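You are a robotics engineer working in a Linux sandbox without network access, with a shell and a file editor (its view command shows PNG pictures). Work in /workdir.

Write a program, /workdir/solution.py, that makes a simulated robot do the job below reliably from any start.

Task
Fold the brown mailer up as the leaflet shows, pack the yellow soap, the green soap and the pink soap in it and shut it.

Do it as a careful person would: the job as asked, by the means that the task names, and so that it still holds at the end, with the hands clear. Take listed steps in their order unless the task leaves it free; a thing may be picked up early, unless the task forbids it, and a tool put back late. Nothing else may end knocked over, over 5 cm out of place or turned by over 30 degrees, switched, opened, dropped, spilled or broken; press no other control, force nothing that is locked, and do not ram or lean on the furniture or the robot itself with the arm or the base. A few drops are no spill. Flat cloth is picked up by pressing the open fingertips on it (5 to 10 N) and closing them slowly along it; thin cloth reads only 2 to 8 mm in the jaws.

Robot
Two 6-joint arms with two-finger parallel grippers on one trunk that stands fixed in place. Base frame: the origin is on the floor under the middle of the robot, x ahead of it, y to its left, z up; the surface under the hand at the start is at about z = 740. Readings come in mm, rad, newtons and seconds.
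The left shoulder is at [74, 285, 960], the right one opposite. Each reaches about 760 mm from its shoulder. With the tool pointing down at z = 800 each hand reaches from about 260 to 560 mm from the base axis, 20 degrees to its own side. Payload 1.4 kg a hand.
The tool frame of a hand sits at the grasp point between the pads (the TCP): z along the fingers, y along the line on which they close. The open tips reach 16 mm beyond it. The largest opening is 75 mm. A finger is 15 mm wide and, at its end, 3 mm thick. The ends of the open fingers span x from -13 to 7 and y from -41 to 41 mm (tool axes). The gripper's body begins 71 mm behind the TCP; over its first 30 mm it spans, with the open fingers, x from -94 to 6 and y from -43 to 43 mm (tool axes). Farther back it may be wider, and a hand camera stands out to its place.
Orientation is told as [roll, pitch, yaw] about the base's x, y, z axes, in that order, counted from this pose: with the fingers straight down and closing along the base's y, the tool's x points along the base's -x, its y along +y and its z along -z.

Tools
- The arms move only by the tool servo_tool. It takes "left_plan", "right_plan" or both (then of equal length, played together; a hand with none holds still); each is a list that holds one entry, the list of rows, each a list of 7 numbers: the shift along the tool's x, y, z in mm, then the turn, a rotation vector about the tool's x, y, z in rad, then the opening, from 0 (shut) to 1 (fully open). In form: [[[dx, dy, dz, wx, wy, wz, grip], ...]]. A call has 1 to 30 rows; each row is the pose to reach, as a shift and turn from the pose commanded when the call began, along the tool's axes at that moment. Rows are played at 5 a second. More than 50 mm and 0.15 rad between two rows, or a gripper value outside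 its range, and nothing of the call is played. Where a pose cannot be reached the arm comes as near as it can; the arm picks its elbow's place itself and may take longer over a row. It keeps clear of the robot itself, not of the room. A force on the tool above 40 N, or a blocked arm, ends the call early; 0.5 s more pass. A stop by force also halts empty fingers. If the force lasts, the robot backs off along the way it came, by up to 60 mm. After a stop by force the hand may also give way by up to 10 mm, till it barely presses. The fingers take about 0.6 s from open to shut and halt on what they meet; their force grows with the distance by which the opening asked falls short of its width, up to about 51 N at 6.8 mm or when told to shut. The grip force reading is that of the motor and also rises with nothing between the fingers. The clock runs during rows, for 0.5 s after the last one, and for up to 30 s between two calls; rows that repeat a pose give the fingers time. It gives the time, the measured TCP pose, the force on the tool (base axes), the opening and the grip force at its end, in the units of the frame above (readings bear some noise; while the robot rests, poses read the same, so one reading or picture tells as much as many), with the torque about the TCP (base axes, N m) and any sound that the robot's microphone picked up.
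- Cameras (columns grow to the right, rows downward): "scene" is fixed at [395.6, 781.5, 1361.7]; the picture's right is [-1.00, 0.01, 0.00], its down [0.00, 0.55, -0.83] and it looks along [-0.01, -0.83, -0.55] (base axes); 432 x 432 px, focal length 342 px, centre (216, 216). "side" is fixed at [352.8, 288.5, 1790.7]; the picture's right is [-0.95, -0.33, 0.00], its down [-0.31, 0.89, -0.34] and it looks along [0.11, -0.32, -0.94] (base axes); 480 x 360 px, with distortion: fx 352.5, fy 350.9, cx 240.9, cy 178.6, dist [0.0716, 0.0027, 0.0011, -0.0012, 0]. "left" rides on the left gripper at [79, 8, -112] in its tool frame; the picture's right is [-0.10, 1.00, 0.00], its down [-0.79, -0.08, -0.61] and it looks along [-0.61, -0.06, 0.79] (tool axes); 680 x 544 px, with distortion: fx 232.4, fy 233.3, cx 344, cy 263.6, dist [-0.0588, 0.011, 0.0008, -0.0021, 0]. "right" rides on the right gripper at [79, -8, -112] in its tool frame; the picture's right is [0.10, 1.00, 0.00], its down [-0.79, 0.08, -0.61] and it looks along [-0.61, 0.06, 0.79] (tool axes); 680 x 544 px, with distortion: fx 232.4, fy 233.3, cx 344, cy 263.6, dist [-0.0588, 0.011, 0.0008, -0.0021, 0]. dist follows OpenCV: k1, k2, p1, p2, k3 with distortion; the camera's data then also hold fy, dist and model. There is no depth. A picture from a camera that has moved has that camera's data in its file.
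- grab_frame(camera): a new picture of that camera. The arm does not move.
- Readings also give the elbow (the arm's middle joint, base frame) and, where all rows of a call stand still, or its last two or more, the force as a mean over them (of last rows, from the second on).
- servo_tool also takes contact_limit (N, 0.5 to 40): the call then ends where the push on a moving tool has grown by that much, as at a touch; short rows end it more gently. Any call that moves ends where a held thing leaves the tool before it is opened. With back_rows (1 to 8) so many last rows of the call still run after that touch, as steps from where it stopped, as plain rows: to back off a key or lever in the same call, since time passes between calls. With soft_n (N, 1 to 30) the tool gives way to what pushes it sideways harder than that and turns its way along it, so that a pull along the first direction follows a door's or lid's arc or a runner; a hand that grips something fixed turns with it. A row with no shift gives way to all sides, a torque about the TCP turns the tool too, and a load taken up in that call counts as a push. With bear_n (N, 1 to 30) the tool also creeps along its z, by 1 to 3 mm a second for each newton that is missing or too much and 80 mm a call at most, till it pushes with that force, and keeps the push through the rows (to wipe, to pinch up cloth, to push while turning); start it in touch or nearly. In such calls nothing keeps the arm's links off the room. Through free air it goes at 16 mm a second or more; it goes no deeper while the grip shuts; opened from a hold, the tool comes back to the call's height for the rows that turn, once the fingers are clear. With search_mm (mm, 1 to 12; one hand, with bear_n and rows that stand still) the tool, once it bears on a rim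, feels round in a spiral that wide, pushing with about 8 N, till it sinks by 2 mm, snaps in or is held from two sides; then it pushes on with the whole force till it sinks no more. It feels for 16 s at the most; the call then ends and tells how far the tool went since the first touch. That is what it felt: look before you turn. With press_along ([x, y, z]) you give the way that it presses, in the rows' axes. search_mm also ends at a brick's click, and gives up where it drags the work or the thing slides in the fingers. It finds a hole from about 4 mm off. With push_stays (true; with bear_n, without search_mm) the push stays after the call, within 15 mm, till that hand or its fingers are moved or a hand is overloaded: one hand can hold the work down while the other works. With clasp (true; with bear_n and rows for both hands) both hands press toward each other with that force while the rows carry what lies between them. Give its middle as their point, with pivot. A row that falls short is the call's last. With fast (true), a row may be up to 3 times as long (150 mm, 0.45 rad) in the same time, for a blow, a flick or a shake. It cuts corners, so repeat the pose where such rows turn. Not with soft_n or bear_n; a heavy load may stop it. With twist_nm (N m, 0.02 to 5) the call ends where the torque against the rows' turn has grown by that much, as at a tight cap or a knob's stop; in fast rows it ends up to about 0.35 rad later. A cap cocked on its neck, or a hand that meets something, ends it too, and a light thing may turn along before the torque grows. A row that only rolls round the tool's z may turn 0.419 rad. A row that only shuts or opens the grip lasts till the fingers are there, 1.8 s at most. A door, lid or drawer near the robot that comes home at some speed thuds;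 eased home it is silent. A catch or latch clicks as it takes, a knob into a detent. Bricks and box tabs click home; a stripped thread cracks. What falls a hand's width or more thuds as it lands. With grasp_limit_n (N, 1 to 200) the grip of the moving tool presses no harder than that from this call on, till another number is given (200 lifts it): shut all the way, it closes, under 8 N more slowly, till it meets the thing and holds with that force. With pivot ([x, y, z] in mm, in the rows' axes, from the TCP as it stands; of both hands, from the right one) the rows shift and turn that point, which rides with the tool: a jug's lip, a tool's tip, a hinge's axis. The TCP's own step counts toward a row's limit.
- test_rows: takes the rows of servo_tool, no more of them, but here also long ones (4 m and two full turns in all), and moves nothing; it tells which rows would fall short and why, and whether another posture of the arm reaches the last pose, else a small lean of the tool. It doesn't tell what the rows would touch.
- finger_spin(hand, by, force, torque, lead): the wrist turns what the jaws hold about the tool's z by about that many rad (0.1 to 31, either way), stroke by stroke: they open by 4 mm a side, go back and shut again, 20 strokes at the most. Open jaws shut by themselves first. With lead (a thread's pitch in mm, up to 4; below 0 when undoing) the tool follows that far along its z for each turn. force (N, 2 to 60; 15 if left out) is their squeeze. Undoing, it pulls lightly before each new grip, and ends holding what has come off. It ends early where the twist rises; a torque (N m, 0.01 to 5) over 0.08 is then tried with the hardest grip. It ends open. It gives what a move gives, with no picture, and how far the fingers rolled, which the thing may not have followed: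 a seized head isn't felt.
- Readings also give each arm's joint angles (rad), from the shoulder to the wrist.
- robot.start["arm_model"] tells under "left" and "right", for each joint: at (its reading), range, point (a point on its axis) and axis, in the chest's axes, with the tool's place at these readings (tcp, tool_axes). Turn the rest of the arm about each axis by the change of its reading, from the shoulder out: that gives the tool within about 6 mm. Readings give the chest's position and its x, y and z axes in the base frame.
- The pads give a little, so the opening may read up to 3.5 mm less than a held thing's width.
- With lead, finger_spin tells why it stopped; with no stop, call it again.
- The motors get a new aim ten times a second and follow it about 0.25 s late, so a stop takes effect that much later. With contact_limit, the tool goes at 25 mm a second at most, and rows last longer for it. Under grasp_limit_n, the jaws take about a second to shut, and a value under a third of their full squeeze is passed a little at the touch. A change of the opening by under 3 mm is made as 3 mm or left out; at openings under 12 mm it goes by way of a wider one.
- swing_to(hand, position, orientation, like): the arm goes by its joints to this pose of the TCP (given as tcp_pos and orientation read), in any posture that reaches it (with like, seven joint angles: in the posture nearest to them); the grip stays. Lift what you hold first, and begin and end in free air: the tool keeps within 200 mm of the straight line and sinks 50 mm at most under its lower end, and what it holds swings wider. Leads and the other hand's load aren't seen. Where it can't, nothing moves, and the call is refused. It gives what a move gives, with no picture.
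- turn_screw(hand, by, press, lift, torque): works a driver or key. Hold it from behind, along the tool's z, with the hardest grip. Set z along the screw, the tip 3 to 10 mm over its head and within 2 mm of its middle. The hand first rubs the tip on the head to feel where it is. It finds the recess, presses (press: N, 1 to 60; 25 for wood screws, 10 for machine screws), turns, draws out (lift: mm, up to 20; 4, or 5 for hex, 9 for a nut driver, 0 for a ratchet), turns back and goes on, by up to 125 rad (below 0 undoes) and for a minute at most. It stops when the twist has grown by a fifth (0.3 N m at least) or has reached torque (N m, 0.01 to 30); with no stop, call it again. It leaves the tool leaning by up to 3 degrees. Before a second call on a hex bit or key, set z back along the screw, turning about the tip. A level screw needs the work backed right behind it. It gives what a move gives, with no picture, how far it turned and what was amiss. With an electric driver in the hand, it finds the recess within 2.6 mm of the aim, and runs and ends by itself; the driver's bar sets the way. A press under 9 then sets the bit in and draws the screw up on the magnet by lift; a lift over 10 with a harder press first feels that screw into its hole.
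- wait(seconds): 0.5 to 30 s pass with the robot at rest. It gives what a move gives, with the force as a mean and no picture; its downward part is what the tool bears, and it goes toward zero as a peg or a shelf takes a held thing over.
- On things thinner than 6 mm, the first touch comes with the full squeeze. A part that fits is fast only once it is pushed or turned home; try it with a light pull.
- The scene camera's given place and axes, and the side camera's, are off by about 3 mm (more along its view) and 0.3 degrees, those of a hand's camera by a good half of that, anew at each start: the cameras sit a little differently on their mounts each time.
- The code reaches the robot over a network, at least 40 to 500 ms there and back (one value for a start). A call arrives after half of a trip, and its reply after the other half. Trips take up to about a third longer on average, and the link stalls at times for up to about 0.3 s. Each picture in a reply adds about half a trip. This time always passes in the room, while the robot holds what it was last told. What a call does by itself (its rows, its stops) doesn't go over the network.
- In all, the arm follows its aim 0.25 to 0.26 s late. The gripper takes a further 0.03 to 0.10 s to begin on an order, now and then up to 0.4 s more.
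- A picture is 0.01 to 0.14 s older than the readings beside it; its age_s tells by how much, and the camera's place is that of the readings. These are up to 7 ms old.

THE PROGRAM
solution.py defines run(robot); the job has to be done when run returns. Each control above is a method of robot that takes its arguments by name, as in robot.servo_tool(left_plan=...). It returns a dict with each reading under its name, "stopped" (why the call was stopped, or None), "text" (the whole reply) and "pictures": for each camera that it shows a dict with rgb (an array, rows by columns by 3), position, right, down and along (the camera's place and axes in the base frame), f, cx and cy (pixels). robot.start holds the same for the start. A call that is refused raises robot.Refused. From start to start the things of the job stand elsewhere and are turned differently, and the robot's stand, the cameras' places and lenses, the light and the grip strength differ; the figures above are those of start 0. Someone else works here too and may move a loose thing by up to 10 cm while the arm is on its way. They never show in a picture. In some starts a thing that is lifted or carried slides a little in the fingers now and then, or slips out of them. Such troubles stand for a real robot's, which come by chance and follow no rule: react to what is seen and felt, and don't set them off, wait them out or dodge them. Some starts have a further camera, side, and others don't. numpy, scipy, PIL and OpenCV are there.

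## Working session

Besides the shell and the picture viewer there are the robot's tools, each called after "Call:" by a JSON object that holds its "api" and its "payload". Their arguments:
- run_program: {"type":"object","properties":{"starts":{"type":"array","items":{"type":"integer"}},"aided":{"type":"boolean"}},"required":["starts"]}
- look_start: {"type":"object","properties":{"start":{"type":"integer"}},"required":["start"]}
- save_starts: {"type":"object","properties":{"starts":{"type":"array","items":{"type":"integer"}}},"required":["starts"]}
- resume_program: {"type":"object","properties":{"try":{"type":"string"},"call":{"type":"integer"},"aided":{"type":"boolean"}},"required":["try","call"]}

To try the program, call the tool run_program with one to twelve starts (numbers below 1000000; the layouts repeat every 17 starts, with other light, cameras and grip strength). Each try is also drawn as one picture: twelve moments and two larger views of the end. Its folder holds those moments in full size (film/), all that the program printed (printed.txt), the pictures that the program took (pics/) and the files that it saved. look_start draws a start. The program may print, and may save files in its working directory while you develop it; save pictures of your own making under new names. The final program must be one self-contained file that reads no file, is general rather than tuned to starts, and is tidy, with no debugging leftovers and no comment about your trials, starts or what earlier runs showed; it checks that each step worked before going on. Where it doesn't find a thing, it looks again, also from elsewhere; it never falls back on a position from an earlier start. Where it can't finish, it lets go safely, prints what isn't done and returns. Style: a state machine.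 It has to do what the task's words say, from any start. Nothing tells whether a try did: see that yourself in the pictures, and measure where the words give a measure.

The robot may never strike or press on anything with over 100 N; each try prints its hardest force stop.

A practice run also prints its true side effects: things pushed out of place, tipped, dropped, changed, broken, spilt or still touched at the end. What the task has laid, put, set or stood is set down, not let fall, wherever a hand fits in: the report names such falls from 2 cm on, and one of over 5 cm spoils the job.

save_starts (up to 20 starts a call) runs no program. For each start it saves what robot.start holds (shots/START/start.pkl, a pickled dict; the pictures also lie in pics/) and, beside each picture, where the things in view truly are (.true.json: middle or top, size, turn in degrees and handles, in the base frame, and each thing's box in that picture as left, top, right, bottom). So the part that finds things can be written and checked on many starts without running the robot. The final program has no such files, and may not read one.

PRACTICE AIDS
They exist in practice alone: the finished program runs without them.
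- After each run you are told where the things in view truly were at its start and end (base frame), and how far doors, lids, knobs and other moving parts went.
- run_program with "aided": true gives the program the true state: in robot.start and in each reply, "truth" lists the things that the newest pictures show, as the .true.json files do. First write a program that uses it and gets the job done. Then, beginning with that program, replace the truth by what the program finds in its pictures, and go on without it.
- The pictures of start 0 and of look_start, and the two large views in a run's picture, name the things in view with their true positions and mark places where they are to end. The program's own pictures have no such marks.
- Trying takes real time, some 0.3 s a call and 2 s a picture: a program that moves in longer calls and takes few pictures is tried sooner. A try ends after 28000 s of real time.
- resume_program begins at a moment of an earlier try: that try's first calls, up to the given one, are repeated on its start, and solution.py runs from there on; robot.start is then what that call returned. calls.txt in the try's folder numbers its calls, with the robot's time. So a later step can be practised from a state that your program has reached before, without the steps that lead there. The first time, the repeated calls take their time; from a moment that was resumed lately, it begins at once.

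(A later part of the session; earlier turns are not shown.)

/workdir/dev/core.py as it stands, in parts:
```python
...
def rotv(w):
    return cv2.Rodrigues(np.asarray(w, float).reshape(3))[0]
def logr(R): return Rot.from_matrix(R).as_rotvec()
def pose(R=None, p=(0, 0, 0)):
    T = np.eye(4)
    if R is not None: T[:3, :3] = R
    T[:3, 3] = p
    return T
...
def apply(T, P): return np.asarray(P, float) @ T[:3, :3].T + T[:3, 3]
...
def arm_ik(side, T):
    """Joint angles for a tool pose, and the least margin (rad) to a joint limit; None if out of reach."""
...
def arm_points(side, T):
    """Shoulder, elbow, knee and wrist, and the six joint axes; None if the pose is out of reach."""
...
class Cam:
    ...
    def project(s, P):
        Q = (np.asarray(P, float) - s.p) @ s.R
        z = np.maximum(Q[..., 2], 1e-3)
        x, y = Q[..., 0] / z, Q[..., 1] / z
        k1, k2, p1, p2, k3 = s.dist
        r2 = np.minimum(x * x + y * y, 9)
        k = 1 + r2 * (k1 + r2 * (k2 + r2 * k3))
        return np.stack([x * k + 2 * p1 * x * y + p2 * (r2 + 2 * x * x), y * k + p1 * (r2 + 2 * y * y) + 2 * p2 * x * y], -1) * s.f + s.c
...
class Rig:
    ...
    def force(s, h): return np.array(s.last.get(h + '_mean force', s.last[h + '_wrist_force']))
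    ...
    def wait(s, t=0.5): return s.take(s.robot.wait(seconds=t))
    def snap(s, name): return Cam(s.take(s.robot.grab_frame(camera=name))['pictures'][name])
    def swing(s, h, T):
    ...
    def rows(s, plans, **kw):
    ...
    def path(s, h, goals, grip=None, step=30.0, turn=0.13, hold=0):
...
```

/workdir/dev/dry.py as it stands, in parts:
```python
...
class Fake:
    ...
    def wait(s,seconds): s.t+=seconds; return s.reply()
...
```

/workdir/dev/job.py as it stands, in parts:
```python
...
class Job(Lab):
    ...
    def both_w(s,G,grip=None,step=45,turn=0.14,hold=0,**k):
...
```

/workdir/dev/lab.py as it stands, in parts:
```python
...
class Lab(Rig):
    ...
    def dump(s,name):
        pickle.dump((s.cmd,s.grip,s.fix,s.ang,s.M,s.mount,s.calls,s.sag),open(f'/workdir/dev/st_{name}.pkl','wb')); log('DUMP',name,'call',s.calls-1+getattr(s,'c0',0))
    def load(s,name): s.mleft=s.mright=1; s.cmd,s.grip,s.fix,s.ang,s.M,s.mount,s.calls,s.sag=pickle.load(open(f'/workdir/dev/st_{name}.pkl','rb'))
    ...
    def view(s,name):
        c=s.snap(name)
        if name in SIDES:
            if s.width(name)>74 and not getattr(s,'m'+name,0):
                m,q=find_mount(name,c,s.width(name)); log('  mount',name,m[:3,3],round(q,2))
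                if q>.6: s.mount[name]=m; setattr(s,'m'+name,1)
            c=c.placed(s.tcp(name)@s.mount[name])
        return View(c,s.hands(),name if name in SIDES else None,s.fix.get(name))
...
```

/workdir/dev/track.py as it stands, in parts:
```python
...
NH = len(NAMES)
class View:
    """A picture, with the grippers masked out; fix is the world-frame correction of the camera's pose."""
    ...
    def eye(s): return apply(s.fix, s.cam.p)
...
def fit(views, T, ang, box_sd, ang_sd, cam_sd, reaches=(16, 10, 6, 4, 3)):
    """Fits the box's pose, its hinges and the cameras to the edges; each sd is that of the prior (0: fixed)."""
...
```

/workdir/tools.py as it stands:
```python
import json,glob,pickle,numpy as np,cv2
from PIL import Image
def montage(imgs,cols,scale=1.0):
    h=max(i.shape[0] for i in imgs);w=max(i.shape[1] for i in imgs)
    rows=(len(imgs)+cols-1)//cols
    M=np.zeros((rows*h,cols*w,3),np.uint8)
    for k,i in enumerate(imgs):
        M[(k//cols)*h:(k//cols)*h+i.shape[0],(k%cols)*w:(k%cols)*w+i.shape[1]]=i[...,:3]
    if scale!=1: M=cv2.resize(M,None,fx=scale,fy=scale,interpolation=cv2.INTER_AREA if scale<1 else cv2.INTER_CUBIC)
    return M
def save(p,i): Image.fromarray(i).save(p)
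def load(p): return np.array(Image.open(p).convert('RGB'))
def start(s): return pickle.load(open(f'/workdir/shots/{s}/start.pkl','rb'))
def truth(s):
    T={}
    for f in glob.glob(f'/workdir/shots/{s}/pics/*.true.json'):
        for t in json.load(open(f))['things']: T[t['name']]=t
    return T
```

View /workdir/tmp/m.png

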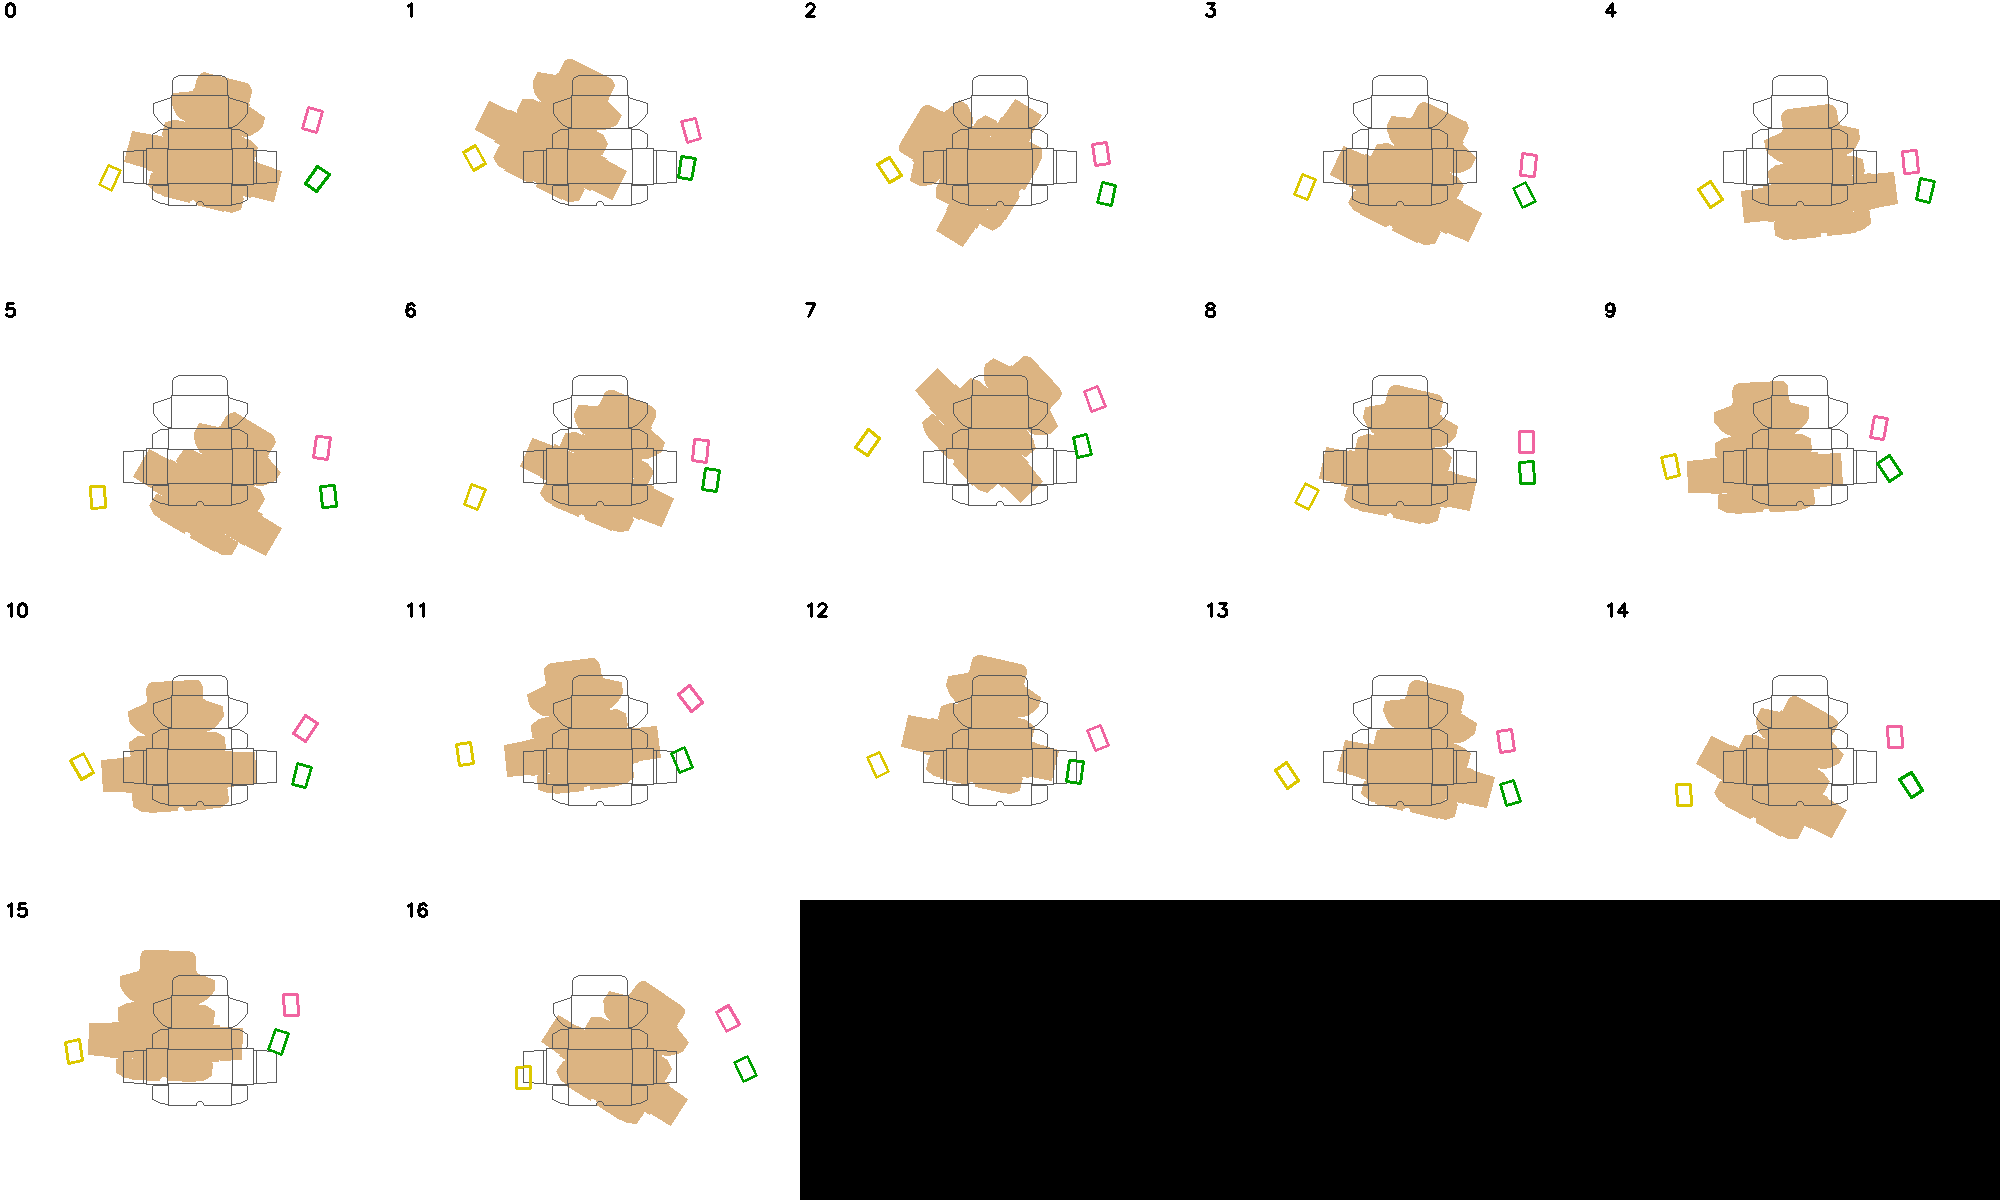

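```bash
cd /workdir/dev; cat > t19.py <<'EOF'
import sys; sys.path.insert(0,'/workdir')
from tools import *
from dbg import *
img=[]
gx,gy=np.meshgrid(np.arange(900,50,-3.),np.arange(600,-600,-3.),indexing='ij'); P=np.stack([gx,gy,gx*0+740],-1)
for k in range(17):
    st=start(k); c=Cam(st['pictures']['scene']); uv=c.project(P).astype(np.float32)
    im=cv2.remap(c.rgb,uv[...,0],uv[...,1],cv2.INTER_LINEAR)
    px=lambda P:np.c_[200-P[:,1]/3,300-P[:,0]/3].astype(np.int32)
    for p in POLY: cv2.polylines(im,[px(apply(pose(rotv(EZ*rad(-90)),(370,0,0)),p))],True,(255,0,0))
    cv2.putText(im,str(k),(4,16),0,.6,(255,255,0),2); img.append(im)
save('/workdir/tmp/m.png',montage(img,5))
EOF
python3 t19.py
```

```text
(no output)
```

View /workdir/tmp/m.png

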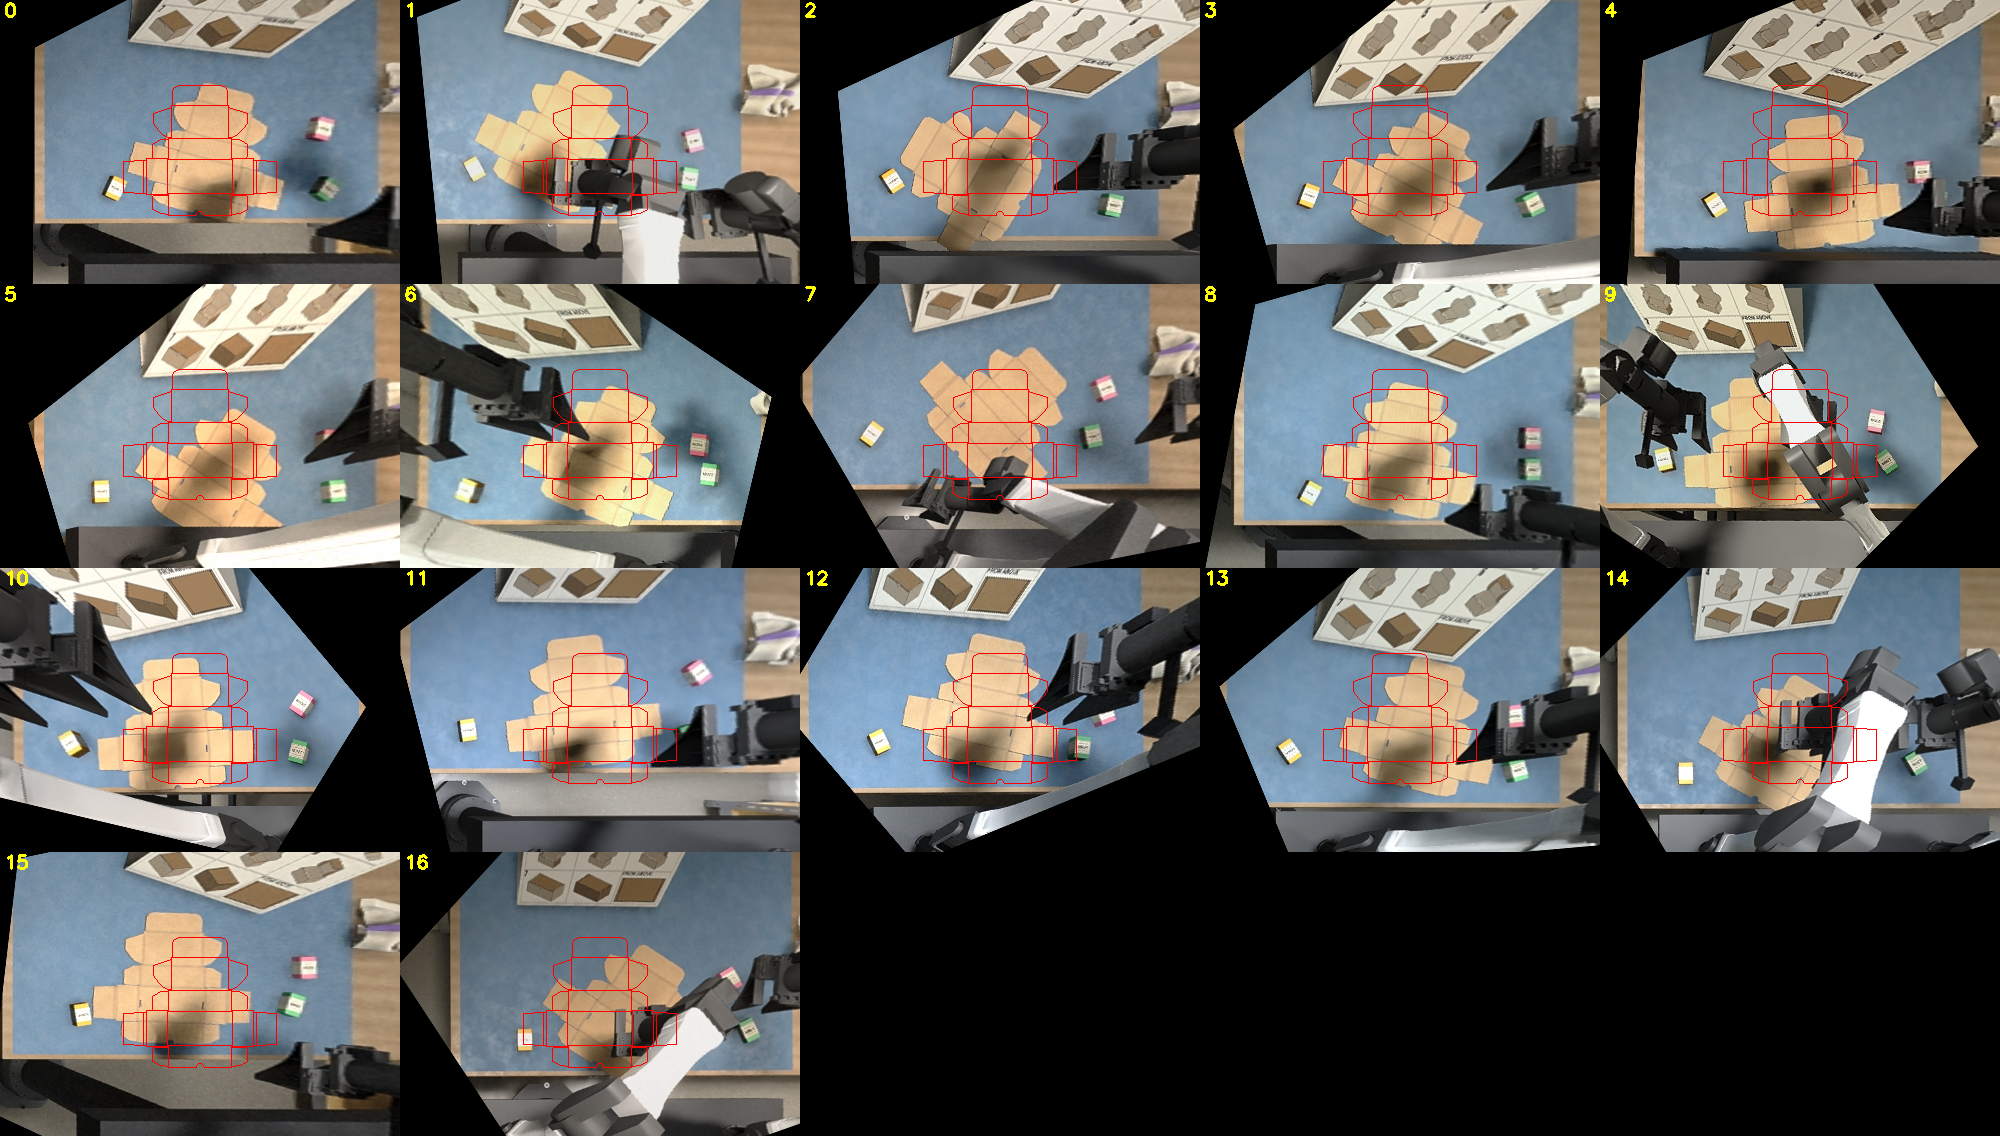

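```bash
cd /workdir/dev; cat > t20.py <<'EOF'
from dbg import *
import glob
out=[]
for run in [35,36,37,49,54,55,56,59,62,66,69,70,75,76,77,78]:
    for f in sorted(glob.glob(f'/workdir/runs/{run:03d}_start0/d*.pkl')):
        d=pickle.load(open(f,'rb')); h=d['h']; m=d['truth'].get('brown mailer')
        fix=d['hands'][h][2]; T=d['hands'][h][0]
        v=View(d['cam'],d['hands'],h,fix)
        r=fit([v],d['M'],d['ang'],np.zeros(6),np.zeros(NH),[[5,5,5,.06,.06,.06]],(5,3))
        q=r['hit'].sum()/max(1,r['seen'].sum())
        out.append(dict(run=run,f=f,h=h,T=T,true=v.fix@T,q=q,n=r['hit'].sum(),sd=r['sd'][-6:],ok=m is not None and m['tilt']<=1,tag=d['tag']))
pickle.dump(out,open('errs.pkl','wb')); print(len(out))
EOF
time python3 t20.py; cat > t21.py <<'EOF'
from dbg import *
D=[d for d in pickle.load(open('errs.pkl','rb')) if d['ok'] and d['q']>.5 and d['sd'][:3].max()<1.2]; print(len(D))
for h in SIDES:
    S=[d for d in D if d['h']==h]; E=[]; JJ=[]
    for d in S:
        T=d['T']; e=np.r_[d['true'][:3,3]-T[:3,3],logr(d['true'][:3,:3]@T[:3,:3].T)]; P,A=arm_points(h,T)
        J=np.vstack([np.cross(A,T[:3,3]-P).T,A.T]); d['e']=e; d['J']=J; E.append(e)
        d['B']=np.block([[T[:3,:3],np.zeros((3,3))],[np.zeros((3,3)),T[:3,:3]]])
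    E=np.array(E); print(h,len(S),'mean',E[:,:3].mean(0),deg(E[:,3:].mean(0)),'sd',E[:,:3].std(0),deg(E[:,3:].std(0)))
    dq=np.array([np.linalg.solve(d['J'],d['e']) for d in S]); print(' dq',deg(dq.mean(0)),deg(dq.std(0)))
    et=np.array([d['B'].T@d['e'] for d in S]); print(' tool',et[:,:3].mean(0),deg(et[:,3:].mean(0)),et[:,:3].std(0),deg(et[:,3:].std(0)))
    W=vec(1,1,1,100,100,100); X=np.vstack([np.c_[d['J']/100,d['B']/W,np.eye(6)/W]*W[:,None] for d in S]); y=(E*W).ravel()
    c=np.linalg.solve(X.T@X+.05*np.eye(18),X.T@y); res=(y-X@c).reshape(-1,6); print(' fit',c,'res',res[:,:3].std(0),deg(res[:,3:].std(0)/100))
    R={k:[] for k in ('rigid','const','tool','joint','model')}; mv=[]
    for i,(a,b) in enumerate(zip(S,S[1:])):
        if a['run']!=b['run']: continue
        P=a['true']@inv(a['T'])@b['T']; mv.append(gap(a['T'],b['T']))
        pr=dict(rigid=np.r_[P[:3,3]-b['T'][:3,3],a['e'][3:]],const=a['e'],tool=b['B']@a['B'].T@a['e'],joint=b['J']@np.linalg.solve(a['J'],a['e']),model=b['e']-(res[i+1]-res[i])/W)
        for k in R: e=b['e']-pr[k]; R[k].append((np.linalg.norm(e[:3]),deg(np.linalg.norm(e[3:]))))
    mv=np.array(mv)
    for k in R: r=np.array(R[k]); print('  ',k,[np.sqrt((r[m]**2).mean(0)).round(1).tolist() for m in (mv[:,0]<25,(mv[:,0]>=25)&(mv[:,1]<.35),mv[:,1]>=.35)])
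EOF
python3 t21.py
```

```text
215
127
left 45 mean [-0.   3.5  0.9] [-0.1 -0.6 -2.9] sd [2.5 1.9 1.4] [1.1 1.1 0.4]
 dq [ 0.4 -0.4  0.4 -0.2 -0.6  3.6] [0.2 0.5 0.7 1.2 0.4 0.4]
 tool [ 0.1  3.2 -1.9] [ 0.5 -0.   3.2] [1.9 1.8 2.1] [0.5 0.7 0.3]
 fit [ 0.5 -1.   1.5 -1.7 -3.3  3.3  0.3  1.9 -1.  -1.  -0.3  2.5  1.6  3.1 -1.2  1.5 -0.   0.2] res [1.6 1.5 1.2] [0.4 0.6 0.3]
   rigid [[3.0, 1.0], [4.5, 0.8], [5.8, 1.8]]
   const [[2.8, 1.0], [3.5, 0.8], [4.6, 1.8]]
   tool [[2.9, 0.6], [3.5, 0.8], [3.5, 1.1]]
   joint [[2.9, 0.7], [3.5, 0.8], [4.7, 1.0]]
   model [[2.8, 0.7], [3.5, 0.8], [3.4, 1.1]]
right 82 mean [-0.4 -2.9  0.2] [-1.2  0.  -1. ] sd [2.3 1.8 2.3] [0.8 0.9 0.5]
 dq [ 0.2 -0.1 -0.2  0.8 -1.4  0.9] [0.4 0.6 1.2 1.3 0.8 0.6]
 tool [ 1.2 -0.5 -1.5] [1.  0.5 0.9] [2.2 2.7 2.5] [0.8 1.  0.7]
 fit [ 0.5 -1.5  1.   0.4 -0.9  1.4 -0.7  0.2 -2.6  0.4  0.2  1.3  2.6 -1.9 -4.9 -1.7 -0.3  0.4] res [1.7 1.7 2.3] [0.6 0.7 0.5]
   rigid [[3.8, 1.3], [4.1, 0.9], [4.8, 1.7]]
   const [[3.9, 1.3], [3.9, 0.9], [4.8, 1.7]]
   tool [[4.0, 1.2], [3.8, 0.9], [5.2, 1.8]]
   joint [[4.0, 1.2], [3.8, 0.9], [5.9, 1.3]]
   model [[4.1, 1.2], [3.7, 0.9], [5.0, 1.3]]
real	0m5.341s
user	0m5.051s
sys	0m0.266s
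```

```bash
cd /workdir/dev; cp exp.py exp_home.py; cat > exp.py <<'EOF'
from ops import *
def run(robot):
    s=Job(robot); rng=np.random.default_rng(3); out=[]
    mid={h:vec(370,sg*150,885) for h,sg in (('left',1),('right',-1))}
    def P(h,u):
        sg=1 if h=='left' else -1
        return pose(rotv(EZ*u[5]*.5)@rotv(EY*(-.25+u[3]*.3))@rotv(EX*-sg*(.15+u[4]*.25))@R_DOWN,mid[h]+u[:3]*(50,45,35))
    u=np.zeros(6); s.rows({h:s.path(h,P(h,u),step=45) for h in SIDES}); s.view('right')
    for i in range(80):
        k=rng.choice([.05,.12,.3,1.]); d=rng.normal(size=6)*k
        if i%2: d[3:]=0
        u=np.clip(u+d,-1,1); step=rng.choice([8,20,45])
        s.both_w({h:[P(h,u)] for h in SIDES},step=step)
        o=dict(cmd=dict(s.cmd),tcp={h:s.tcp(h) for h in SIDES},step=step,F={h:s.force(h) for h in SIDES})
        if i<50:
            v=s.view('right'); o['tcp2']=s.tcp('right'); r=fit([v],s.M,s.ang,np.zeros(6),np.zeros(NH),[[5,5,5,.06,.06,.06]],(24,16,10,6,4,3)); s.fix['right']=v.fix
            o.update(true=v.fix@s.tcp('right'),q=r['hit'].sum()/r['seen'].sum(),sd=r['sd'][-6:])
        elif i<60: s.wait(1); o['later']={h:s.tcp(h) for h in SIDES}
        out.append(o)
    pickle.dump(out,open('ident.pkl','wb'))
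EOF
```

```text
(no output)
```

Call:
{"api": "run_program", "payload": {"starts": [1,4,10], "aided": true}}

```text
start 1: the program ran to its end; ended at 163 s after 142 calls; force stops 0; side effects: none; picture: runs/079_start1/film.png
truly, at the start (base frame, mm): brown mailer middle [419.0, 148.0, 741.0], turned -117.0 degrees; yellow soap middle [396.0, 376.0, 748.0], turned -61.0 degrees; brown mailer inside top [422.0, 146.0, 743.0], turned -117.0 degrees; green soap middle [367.0, -260.0, 748.0], turned -99.0 degrees; pink soap middle [479.0, -274.0, 748.0], turned -76.0 degrees; brown mailer front wall middle [345.0, 185.0, 741.0], turned to 0.0 degrees (shut 90.0, open 0.0); brown mailer left front ear middle [398.0, 289.0, 741.0], turned to -0.0 degrees (shut 90.0, open 0.0); brown mailer right inner wall middle [330.0, -30.0, 741.0], turned to -0.0 degrees (shut 90.0, open 0.0); brown mailer right front ear middle [293.0, 79.0, 741.0], turned to -0.0 degrees (shut 90.0, open 0.0); brown mailer right wall top middle [345.0, 0.0, 741.0], turned to -0.0 degrees (shut 90.0, open 0.0); brown mailer left outer wall middle [477.0, 264.0, 741.0], turned to -0.0 degrees (shut 90.0, open 0.0); brown mailer right outer wall middle [361.0, 31.0, 741.0], turned to -0.0 degrees (shut 90.0, open 0.0); brown mailer left wall top middle [492.0, 295.0, 741.0], turned to -0.0 degrees (shut 90.0, open 0.0); brown mailer back wall middle [493.0, 110.0, 741.0], turned to -0.0 degrees (shut 90.0, open 0.0); brown mailer left inner wall middle [508.0, 325.0, 741.0], turned to -0.0 degrees (shut 90.0, open 0.0); brown mailer left back ear middle [544.0, 216.0, 741.0], turned to 0.0 degrees (shut 90.0, open 0.0)
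truly, at the end (base frame, mm): brown mailer middle [419.0, 148.0, 741.0], turned -117.0 degrees; yellow soap middle [396.0, 376.0, 748.0], turned -61.0 degrees; brown mailer inside top [422.0, 146.0, 743.0], turned -117.0 degrees; green soap middle [367.0, -260.0, 748.0], turned -99.0 degrees; pink soap middle [479.0, -274.0, 748.0], turned -76.0 degrees; brown mailer right outer wall middle [361.0, 31.0, 741.0], turned to -0.0 degrees (shut 90.0, open 0.0); brown mailer right front ear middle [293.0, 79.0, 741.0], turned to -0.0 degrees (shut 90.0, open 0.0); brown mailer front wall middle [345.0, 185.0, 741.0], turned to 0.0 degrees (shut 90.0, open 0.0); brown mailer right wall top middle [345.0, 0.0, 741.0], turned to -0.0 degrees (shut 90.0, open 0.0); brown mailer right back ear middle [439.0, 6.0, 741.0], turned to 0.0 degrees (shut 90.0, open 0.0); brown mailer back wall middle [493.0, 110.0, 741.0], turned to -0.0 degrees (shut 90.0, open 0.0); brown mailer right inner wall middle [330.0, -30.0, 741.0], turned to -0.0 degrees (shut 90.0, open 0.0); brown mailer left front ear middle [398.0, 289.0, 741.0], turned to -0.0 degrees (shut 90.0, open 0.0); brown mailer left outer wall middle [477.0, 264.0, 741.0], turned to -0.0 degrees (shut 90.0, open 0.0); brown mailer right lid wing middle [516.0, -24.0, 741.0], turned to 0.0 degrees (shut 90.0, open 0.0); brown mailer lid middle [566.0, 74.0, 741.0], turned to -0.0 degrees (shut 90.0, open 0.0)
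truly, parts that move: brown mailer front wall turns from 90 (shut) to 0 (open) degrees: 0 at the start, 0 to 0 on the way, 0 at the end; brown mailer left front ear turns from 90 (shut) to 0 (open) degrees: -0 at the start, -0 to -0 on the way, -0 at the end; brown mailer right inner wall turns from 90 (shut) to 0 (open) degrees: -0 at the start, -0 to -0 on the way, -0 at the end; brown mailer right front ear turns from 90 (shut) to 0 (open) degrees: -0 at the start, -0 to -0 on the way, -0 at the end; brown mailer right wall top turns from 90 (shut) to 0 (open) degrees: -0 at the start, -0 to -0 on the way, -0 at the end; brown mailer left outer wall turns from 90 (shut) to 0 (open) degrees: -0 at the start, -0 to -0 on the way, -0 at the end; brown mailer right outer wall turns from 90 (shut) to 0 (open) degrees: -0 at the start, -0 to -0 on the way, -0 at the end; brown mailer left wall top turns from 90 (shut) to 0 (open) degrees: -0 at the start, -0 to -0 on the way, -0 at the end

start 4: the program ran to its end; ended at 140 s after 142 calls; force stops 0; side effects: none; picture: runs/079_start4/film.png
truly, at the start (base frame, mm): brown mailer middle [277.0, -58.0, 741.0], turned -83.0 degrees; yellow soap middle [287.0, 269.0, 748.0], turned -57.0 degrees; brown mailer inside top [281.0, -58.0, 743.0], turned -83.0 degrees; green soap middle [298.0, -376.0, 748.0], turned -102.0 degrees; pink soap middle [384.0, -331.0, 748.0], turned -85.0 degrees; brown mailer left outer wall middle [262.0, 71.0, 741.0], turned to -0.0 degrees (shut 90.0, open 0.0); brown mailer left back ear middle [344.0, 68.0, 741.0], turned to 0.0 degrees (shut 90.0, open 0.0); brown mailer left wall top middle [258.0, 105.0, 741.0], turned to -0.0 degrees (shut 90.0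, open 0.0); brown mailer left front ear middle [182.0, 49.0, 741.0], turned to -0.0 degrees (shut 90.0, open 0.0); brown mailer back wall middle [360.0, -48.0, 741.0], turned to -0.0 degrees (shut 90.0, open 0.0); brown mailer front wall middle [195.0, -68.0, 741.0], turned to 0.0 degrees (shut 90.0, open 0.0); brown mailer left inner wall middle [253.0, 139.0, 741.0], turned to -0.0 degrees (shut 90.0, open 0.0); brown mailer left lid wing middle [427.0, 71.0, 741.0], turned to 0.0 degrees (shut 90.0, open 0.0); brown mailer lid middle [440.0, -39.0, 741.0], turned to -0.0 degrees (shut 90.0, open 0.0); brown mailer right inner wall middle [301.0, -256.0, 741.0], turned to -0.0 degrees (shut 90.0, open 0.0); brown mailer right outer wall middle [293.0, -187.0, 741.0], turned to -0.0 degrees (shut 90.0, open 0.0)
truly, at the end (base frame, mm): brown mailer middle [277.0, -58.0, 741.0], turned -83.0 degrees; yellow soap middle [287.0, 269.0, 748.0], turned -57.0 degrees; brown mailer inside top [281.0, -58.0, 743.0], turned -83.0 degrees; green soap middle [298.0, -376.0, 748.0], turned -102.0 degrees; pink soap middle [384.0, -331.0, 748.0], turned -85.0 degrees; brown mailer right back ear middle [372.0, -165.0, 741.0], turned to 0.0 degrees (shut 90.0, open 0.0); brown mailer left back ear middle [344.0, 68.0, 741.0], turned to 0.0 degrees (shut 90.0, open 0.0); brown mailer left lid wing middle [427.0, 71.0, 741.0], turned to 0.0 degrees (shut 90.0, open 0.0); brown mailer right outer wall middle [293.0, -187.0, 741.0], turned to -0.0 degrees (shut 90.0, open 0.0); brown mailer right wall top middle [297.0, -222.0, 741.0], turned to -0.0 degrees (shut 90.0, open 0.0); brown mailer right lid wing middle [453.0, -148.0, 741.0], turned to 0.0 degrees (shut 90.0, open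 0.0); brown mailer right inner wall middle [301.0, -256.0, 741.0], turned to -0.0 degrees (shut 90.0, open 0.0); brown mailer left wall top middle [258.0, 105.0, 741.0], turned to -0.0 degrees (shut 90.0, open 0.0); brown mailer left outer wall middle [262.0, 71.0, 741.0], turned to -0.0 degrees (shut 90.0, open 0.0); brown mailer left inner wall middle [253.0, 139.0, 741.0], turned to -0.0 degrees (shut 90.0, open 0.0); brown mailer back wall middle [360.0, -48.0, 741.0], turned to -0.0 degrees (shut 90.0, open 0.0)
truly, parts that move: brown mailer left outer wall turns from 90 (shut) to 0 (open) degrees: -0 at the start, -0 to -0 on the way, -0 at the end; brown mailer left back ear turns from 90 (shut) to 0 (open) degrees: 0 at the start, 0 to 0 on the way, 0 at the end; brown mailer left wall top turns from 90 (shut) to 0 (open) degrees: -0 at the start, -0 to -0 on the way, -0 at the end; brown mailer left front ear turns from 90 (shut) to 0 (open) degrees: -0 at the start, -0 to -0 on the way, -0 at the end; brown mailer back wall turns from 90 (shut) to 0 (open) degrees: -0 at the start, -0 to -0 on the way, -0 at the end; brown mailer front wall turns from 90 (shut) to 0 (open) degrees: 0 at the start, 0 to 0 on the way, 0 at the end; brown mailer left inner wall turns from 90 (shut) to 0 (open) degrees: -0 at the start, -0 to -0 on the way, -0 at the end; brown mailer left lid wing turns from 90 (shut) to 0 (open) degrees: 0 at the start, 0 to 0 on the way, 0 at the end

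start 10: the program ran to its end; ended at 110 s after 142 calls; force stops 0; side effects: none; picture: runs/079_start10/film.png
truly, at the start (base frame, mm): brown mailer middle [354.0, 63.0, 741.0], turned -87.0 degrees; yellow soap middle [370.0, 353.0, 748.0], turned -60.0 degrees; brown mailer inside top [358.0, 64.0, 743.0], turned -87.0 degrees; green soap middle [343.0, -305.0, 748.0], turned -105.0 degrees; pink soap middle [484.0, -317.0, 748.0], turned -124.0 degrees; brown mailer left front ear middle [266.0, 176.0, 741.0], turned to -0.0 degrees (shut 90.0, open 0.0); brown mailer front wall middle [271.0, 59.0, 741.0], turned to 0.0 degrees (shut 90.0, open 0.0); brown mailer left outer wall middle [347.0, 193.0, 741.0], turned to -0.0 degrees (shut 90.0, open 0.0); brown mailer left wall top middle [345.0, 228.0, 741.0], turned to -0.0 degrees (shut 90.0, open 0.0); brown mailer left back ear middle [429.0, 185.0, 741.0], turned to 0.0 degrees (shut 90.0, open 0.0); brown mailer back wall middle [437.0, 68.0, 741.0], turned to -0.0 degrees (shut 90.0, open 0.0); brown mailer left inner wall middle [344.0, 262.0, 741.0], turned to -0.0 degrees (shut 90.0, open 0.0); brown mailer right front ear middle [279.0, -58.0, 741.0], turned to -0.0 degrees (shut 90.0, open 0.0); brown mailer right outer wall middle [361.0, -66.0, 741.0], turned to -0.0 degrees (shut 90.0, open 0.0); brown mailer right inner wall middle [365.0, -135.0, 741.0], turned to -0.0 degrees (shut 90.0, open 0.0); brown mailer right wall top middle [363.0, -101.0, 741.0], turned to -0.0 degrees (shut 90.0, open 0.0)
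truly, at the end (base frame, mm): brown mailer middle [354.0, 63.0, 741.0], turned -87.0 degrees; yellow soap middle [370.0, 353.0, 748.0], turned -60.0 degrees; brown mailer inside top [358.0, 64.0, 743.0], turned -87.0 degrees; green soap middle [343.0, -305.0, 748.0], turned -105.0 degrees; pink soap middle [484.0, -317.0, 748.0], turned -124.0 degrees; brown mailer right inner wall middle [365.0, -135.0, 741.0], turned to -0.0 degrees (shut 90.0, open 0.0); brown mailer back wall middle [437.0, 68.0, 741.0], turned to -0.0 degrees (shut 90.0, open 0.0); brown mailer left outer wall middle [347.0, 193.0, 741.0], turned to -0.0 degrees (shut 90.0, open 0.0); brown mailer right wall top middle [363.0, -101.0, 741.0], turned to -0.0 degrees (shut 90.0, open 0.0); brown mailer left back ear middle [429.0, 185.0, 741.0], turned to 0.0 degrees (shut 90.0, open 0.0); brown mailer front wall middle [271.0, 59.0, 741.0], turned to 0.0 degrees (shut 90.0, open 0.0); brown mailer left wall top middle [345.0, 228.0, 741.0], turned to -0.0 degrees (shut 90.0, open 0.0); brown mailer left front ear middle [266.0, 176.0, 741.0], turned to -0.0 degrees (shut 90.0, open 0.0); brown mailer right outer wall middle [361.0, -66.0, 741.0], turned to -0.0 degrees (shut 90.0, open 0.0); brown mailer left inner wall middle [344.0, 262.0, 741.0], turned to -0.0 degrees (shut 90.0, open 0.0); brown mailer lid middle [518.0, 72.0, 741.0], turned to -0.0 degrees (shut 90.0, open 0.0)
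truly, parts that move: brown mailer left front ear turns from 90 (shut) to 0 (open) degrees: -0 at the start, -0 to -0 on the way, -0 at the end; brown mailer front wall turns from 90 (shut) to 0 (open) degrees: 0 at the start, 0 to 0 on the way, 0 at the end; brown mailer left outer wall turns from 90 (shut) to 0 (open) degrees: -0 at the start, -0 to -0 on the way, -0 at the end; brown mailer left wall top turns from 90 (shut) to 0 (open) degrees: -0 at the start, -0 to -0 on the way, -0 at the end; brown mailer left back ear turns from 90 (shut) to 0 (open) degrees: 0 at the start, 0 to 0 on the way, 0 at the end; brown mailer back wall turns from 90 (shut) to 0 (open) degrees: -0 at the start, -0 to -0 on the way, -0 at the end; brown mailer left inner wall turns from 90 (shut) to 0 (open) degrees: -0 at the start, -0 to -0 on the way, -0 at the end; brown mailer right front ear turns from 90 (shut) to 0 (open) degrees: -0 at the start, -0 to -0 on the way, -0 at the end
```

```bash
cd /workdir/dev; cat > t22.py <<'EOF'
from dbg import *
import glob
np.set_printoptions(precision=2)
for f in sorted(glob.glob('/workdir/runs/*/ident.pkl')):
  D=pickle.load(open(f,'rb')); print(f)
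  for h in SIDES:
    qc=np.array([arm_ik(h,d['cmd'][h])[0] for d in D]); qr=np.array([arm_ik(h,d['tcp'][h])[0] for d in D]); lag=deg(qc-qr); dq=deg(np.diff(qc,axis=0)); lag=lag[1:]
    print(' ',h)
    for j in range(6):
        bins=[-99,-5,-2,-1,-.4,0,.4,1,2,5,99]; k=np.digitize(dq[:,j],bins)
        print('   ',j+1,' '.join(f"{lag[k==b,j].mean():5.2f}±{lag[k==b,j].std():.2f}" if (k==b).any() else '    -     ' for b in range(1,11)))
    print('   creep',np.array([np.linalg.norm(d['later'][h][:3,3]-d['tcp'][h][:3,3]) for d in D if 'later' in d]))
EOF
python3 t22.py
```

```text
/workdir/runs/079_start1/ident.pkl
  left
    1 -0.07±0.00 -0.08±0.06 -0.08±0.05 -0.08±0.07 -0.05±0.11  0.01±0.09  0.02±0.05  0.10±0.12  0.12±0.13  0.04±0.04
    2 -0.34±0.10 -0.25±0.10 -0.38±0.09 -0.33±0.12 -0.12±0.06  0.08±0.15  0.05±0.07  0.13±0.11  0.16±0.10  0.25±0.10
    3 -0.25±0.11 -0.18±0.15 -0.19±0.10 -0.04±0.16 -0.07±0.19  0.12±0.06  0.25±0.13  0.22±0.17  0.21±0.17  0.27±0.11
    4 -1.34±0.38 -0.62±0.57 -0.54±0.16 -0.38±0.34  0.12±0.30  0.11±0.42  0.29±0.17  0.49±0.19  0.89±0.16  1.17±0.29
    5 -0.93±0.46 -0.75±0.13 -0.36±0.13 -0.33±0.18 -0.11±0.27 -0.15±0.33  0.28±0.19  0.60±0.17  0.68±0.19  0.87±0.41
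    6 -1.10±0.33 -0.68±0.16 -0.55±0.13 -0.32±0.27 -0.06±0.30 -0.01±0.28  0.33±0.02  0.62±0.16  1.37±0.07  1.21±0.45
   creep [0.24 0.55 1.04 0.51 0.89 3.34 0.32 2.39 1.39 0.54]
  right
    1 -0.07±0.08 -0.10±0.10 -0.10±0.04 -0.06±0.06 -0.01±0.11  0.05±0.06  0.05±0.05  0.07±0.09  0.02±0.09  0.12±0.09
    2 -0.29±0.15 -0.19±0.18 -0.22±0.16 -0.24±0.16 -0.08±0.11  0.16±0.17  0.23±0.06  0.24±0.18  0.23±0.14  0.28±0.15
    3 -0.24±0.15 -0.29±0.19 -0.27±0.14 -0.21±0.11 -0.13±0.15 -0.03±0.10  0.20±0.15  0.11±0.17  0.11±0.20  0.18±0.21
    4 -1.31±0.39 -0.72±0.23 -0.57±0.04 -0.24±0.42  0.02±0.36  0.46±0.36  0.39±0.29  0.78±0.14  0.93±0.37  1.33±0.23
    5 -1.02±0.18 -0.72±0.19 -0.66±0.13 -0.39±0.27 -0.10±0.36 -0.20±0.32  0.17±0.19  0.52±0.14  0.77±0.11  0.88±0.04
    6 -1.10±0.35 -0.73±0.15 -0.61±0.13 -0.41±0.18  0.25±0.29  0.34±0.26  0.40±0.28  0.50±0.12  0.85±0.19  1.20±0.46
   creep [0.81 0.3  1.22 0.91 0.59 3.01 0.45 2.5  1.82 0.58]
/workdir/runs/079_start10/ident.pkl
  left
    1 -0.07±0.00 -0.07±0.09 -0.12±0.04 -0.02±0.10 -0.07±0.08  0.00±0.09  0.12±0.08  0.11±0.05  0.14±0.06  0.09±0.04
    2 -0.19±0.12 -0.23±0.11 -0.20±0.12 -0.22±0.14  0.00±0.08  0.23±0.15  0.24±0.10  0.20±0.14  0.30±0.13  0.41±0.14
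    3 -0.37±0.18 -0.36±0.20 -0.19±0.16 -0.23±0.02 -0.25±0.16  0.13±0.09  0.04±0.12  0.12±0.21  0.25±0.15  0.15±0.09
    4 -1.32±0.25 -0.59±0.65 -0.56±0.14 -0.28±0.27  0.22±0.34  0.32±0.29  0.45±0.27  0.71±0.16  0.86±0.33  1.14±0.34
    5 -0.99±0.48 -0.85±0.14 -0.61±0.06 -0.30±0.23 -0.10±0.33 -0.22±0.38  0.34±0.12  0.63±0.14  0.67±0.18  0.98±0.38
    6 -1.15±0.28 -0.75±0.13 -0.58±0.07 -0.32±0.34 -0.13±0.30 -0.11±0.28  0.35±0.17  0.61±0.15  1.23±0.11  1.13±0.43
   creep [0.54 0.24 1.97 0.41 1.24 2.74 0.89 2.06 1.3  0.41]
  right
    1 -0.12±0.12 -0.12±0.07 -0.12±0.11 -0.12±0.09 -0.02±0.14  0.02±0.08  0.07±0.06  0.07±0.09  0.05±0.12 -0.04±0.04
    2 -0.28±0.12 -0.37±0.07 -0.35±0.20 -0.28±0.09 -0.16±0.13  0.09±0.14  0.17±0.05  0.27±0.09  0.17±0.13  0.26±0.11
    3 -0.27±0.18 -0.21±0.16 -0.24±0.21 -0.16±0.12  0.07±0.10  0.13±0.13  0.14±0.08  0.31±0.09  0.17±0.21  0.35±0.08
    4 -1.44±0.36 -0.81±0.28 -0.58±0.10 -0.35±0.21  0.09±0.32  0.34±0.43  0.45±0.29  0.58±0.17  0.84±0.37  1.36±0.30
    5 -1.00±0.23 -0.79±0.17 -0.74±0.09 -0.31±0.33 -0.05±0.44 -0.16±0.28  0.22±0.26  0.55±0.15  0.95±0.23  0.91±0.10
    6 -1.21±0.27 -0.85±0.13 -0.76±0.16 -0.53±0.22  0.24±0.38  0.32±0.40  0.29±0.31  0.42±0.22  0.83±0.18  1.08±0.29
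   creep [0.51 0.32 1.39 0.81 0.45 3.51 0.75 1.94 1.8  0.24]
/workdir/runs/079_start4/ident.pkl
  left
    1  0.21±0.00 -0.10±0.13 -0.14±0.16 -0.11±0.17 -0.06±0.11  0.02±0.10  0.03±0.09  0.03±0.12  0.04±0.10  0.15±0.13
    2 -0.32±0.18 -0.37±0.15 -0.37±0.08 -0.20±0.16 -0.11±0.18  0.14±0.17  0.10±0.24  0.21±0.25  0.20±0.20  0.15±0.11
    3 -0.18±0.20 -0.25±0.27 -0.13±0.33 -0.27±0.29 -0.05±0.38 -0.09±0.17  0.20±0.18  0.18±0.29  0.20±0.28  0.39±0.21
    4 -1.68±0.25 -0.69±0.65 -0.70±0.22 -0.06±0.28  0.17±0.46  0.34±0.51  0.45±0.30  0.64±0.31  0.93±0.48  1.07±0.30
    5 -0.97±0.45 -0.89±0.22 -0.52±0.04 -0.29±0.26 -0.01±0.39 -0.17±0.40  0.36±0.12  0.63±0.15  0.75±0.15  0.85±0.17
    6 -1.07±0.46 -0.67±0.17 -0.61±0.13 -0.30±0.28  0.06±0.41 -0.19±0.32  0.33±0.18  0.62±0.05  1.12±0.05  1.18±0.36
   creep [0.59 0.45 1.43 0.52 0.81 3.07 0.33 1.3  1.4  0.2 ]
  right
    1 -0.16±0.19 -0.05±0.05 -0.12±0.15 -0.04±0.10  0.00±0.12 -0.01±0.11  0.11±0.11  0.06±0.11  0.17±0.13  0.04±0.09
    2 -0.26±0.17 -0.21±0.15 -0.32±0.22 -0.18±0.15 -0.13±0.14  0.11±0.24  0.32±0.14  0.23±0.18  0.28±0.18  0.35±0.13
    3 -0.57±0.16 -0.37±0.26 -0.33±0.32 -0.26±0.29 -0.24±0.13  0.04±0.19 -0.07±0.05  0.20±0.15  0.24±0.37  0.16±0.23
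    4 -1.28±0.65 -0.81±0.37 -0.47±0.07 -0.38±0.21 -0.00±0.28  0.37±0.46  0.26±0.33  0.65±0.09  0.93±0.26  1.22±0.31
    5 -1.01±0.24 -0.72±0.19 -0.55±0.10 -0.25±0.27 -0.04±0.33 -0.16±0.27  0.26±0.25  0.59±0.11  0.79±0.18  0.48±0.08
    6 -1.04±0.34 -0.66±0.07 -0.52±0.22 -0.34±0.17  0.27±0.21  0.24±0.30  0.37±0.29  0.63±0.17  0.73±0.13  0.91±0.34
   creep [1.85 0.46 0.86 0.3  0.79 3.49 0.96 0.82 1.02 0.62]
```

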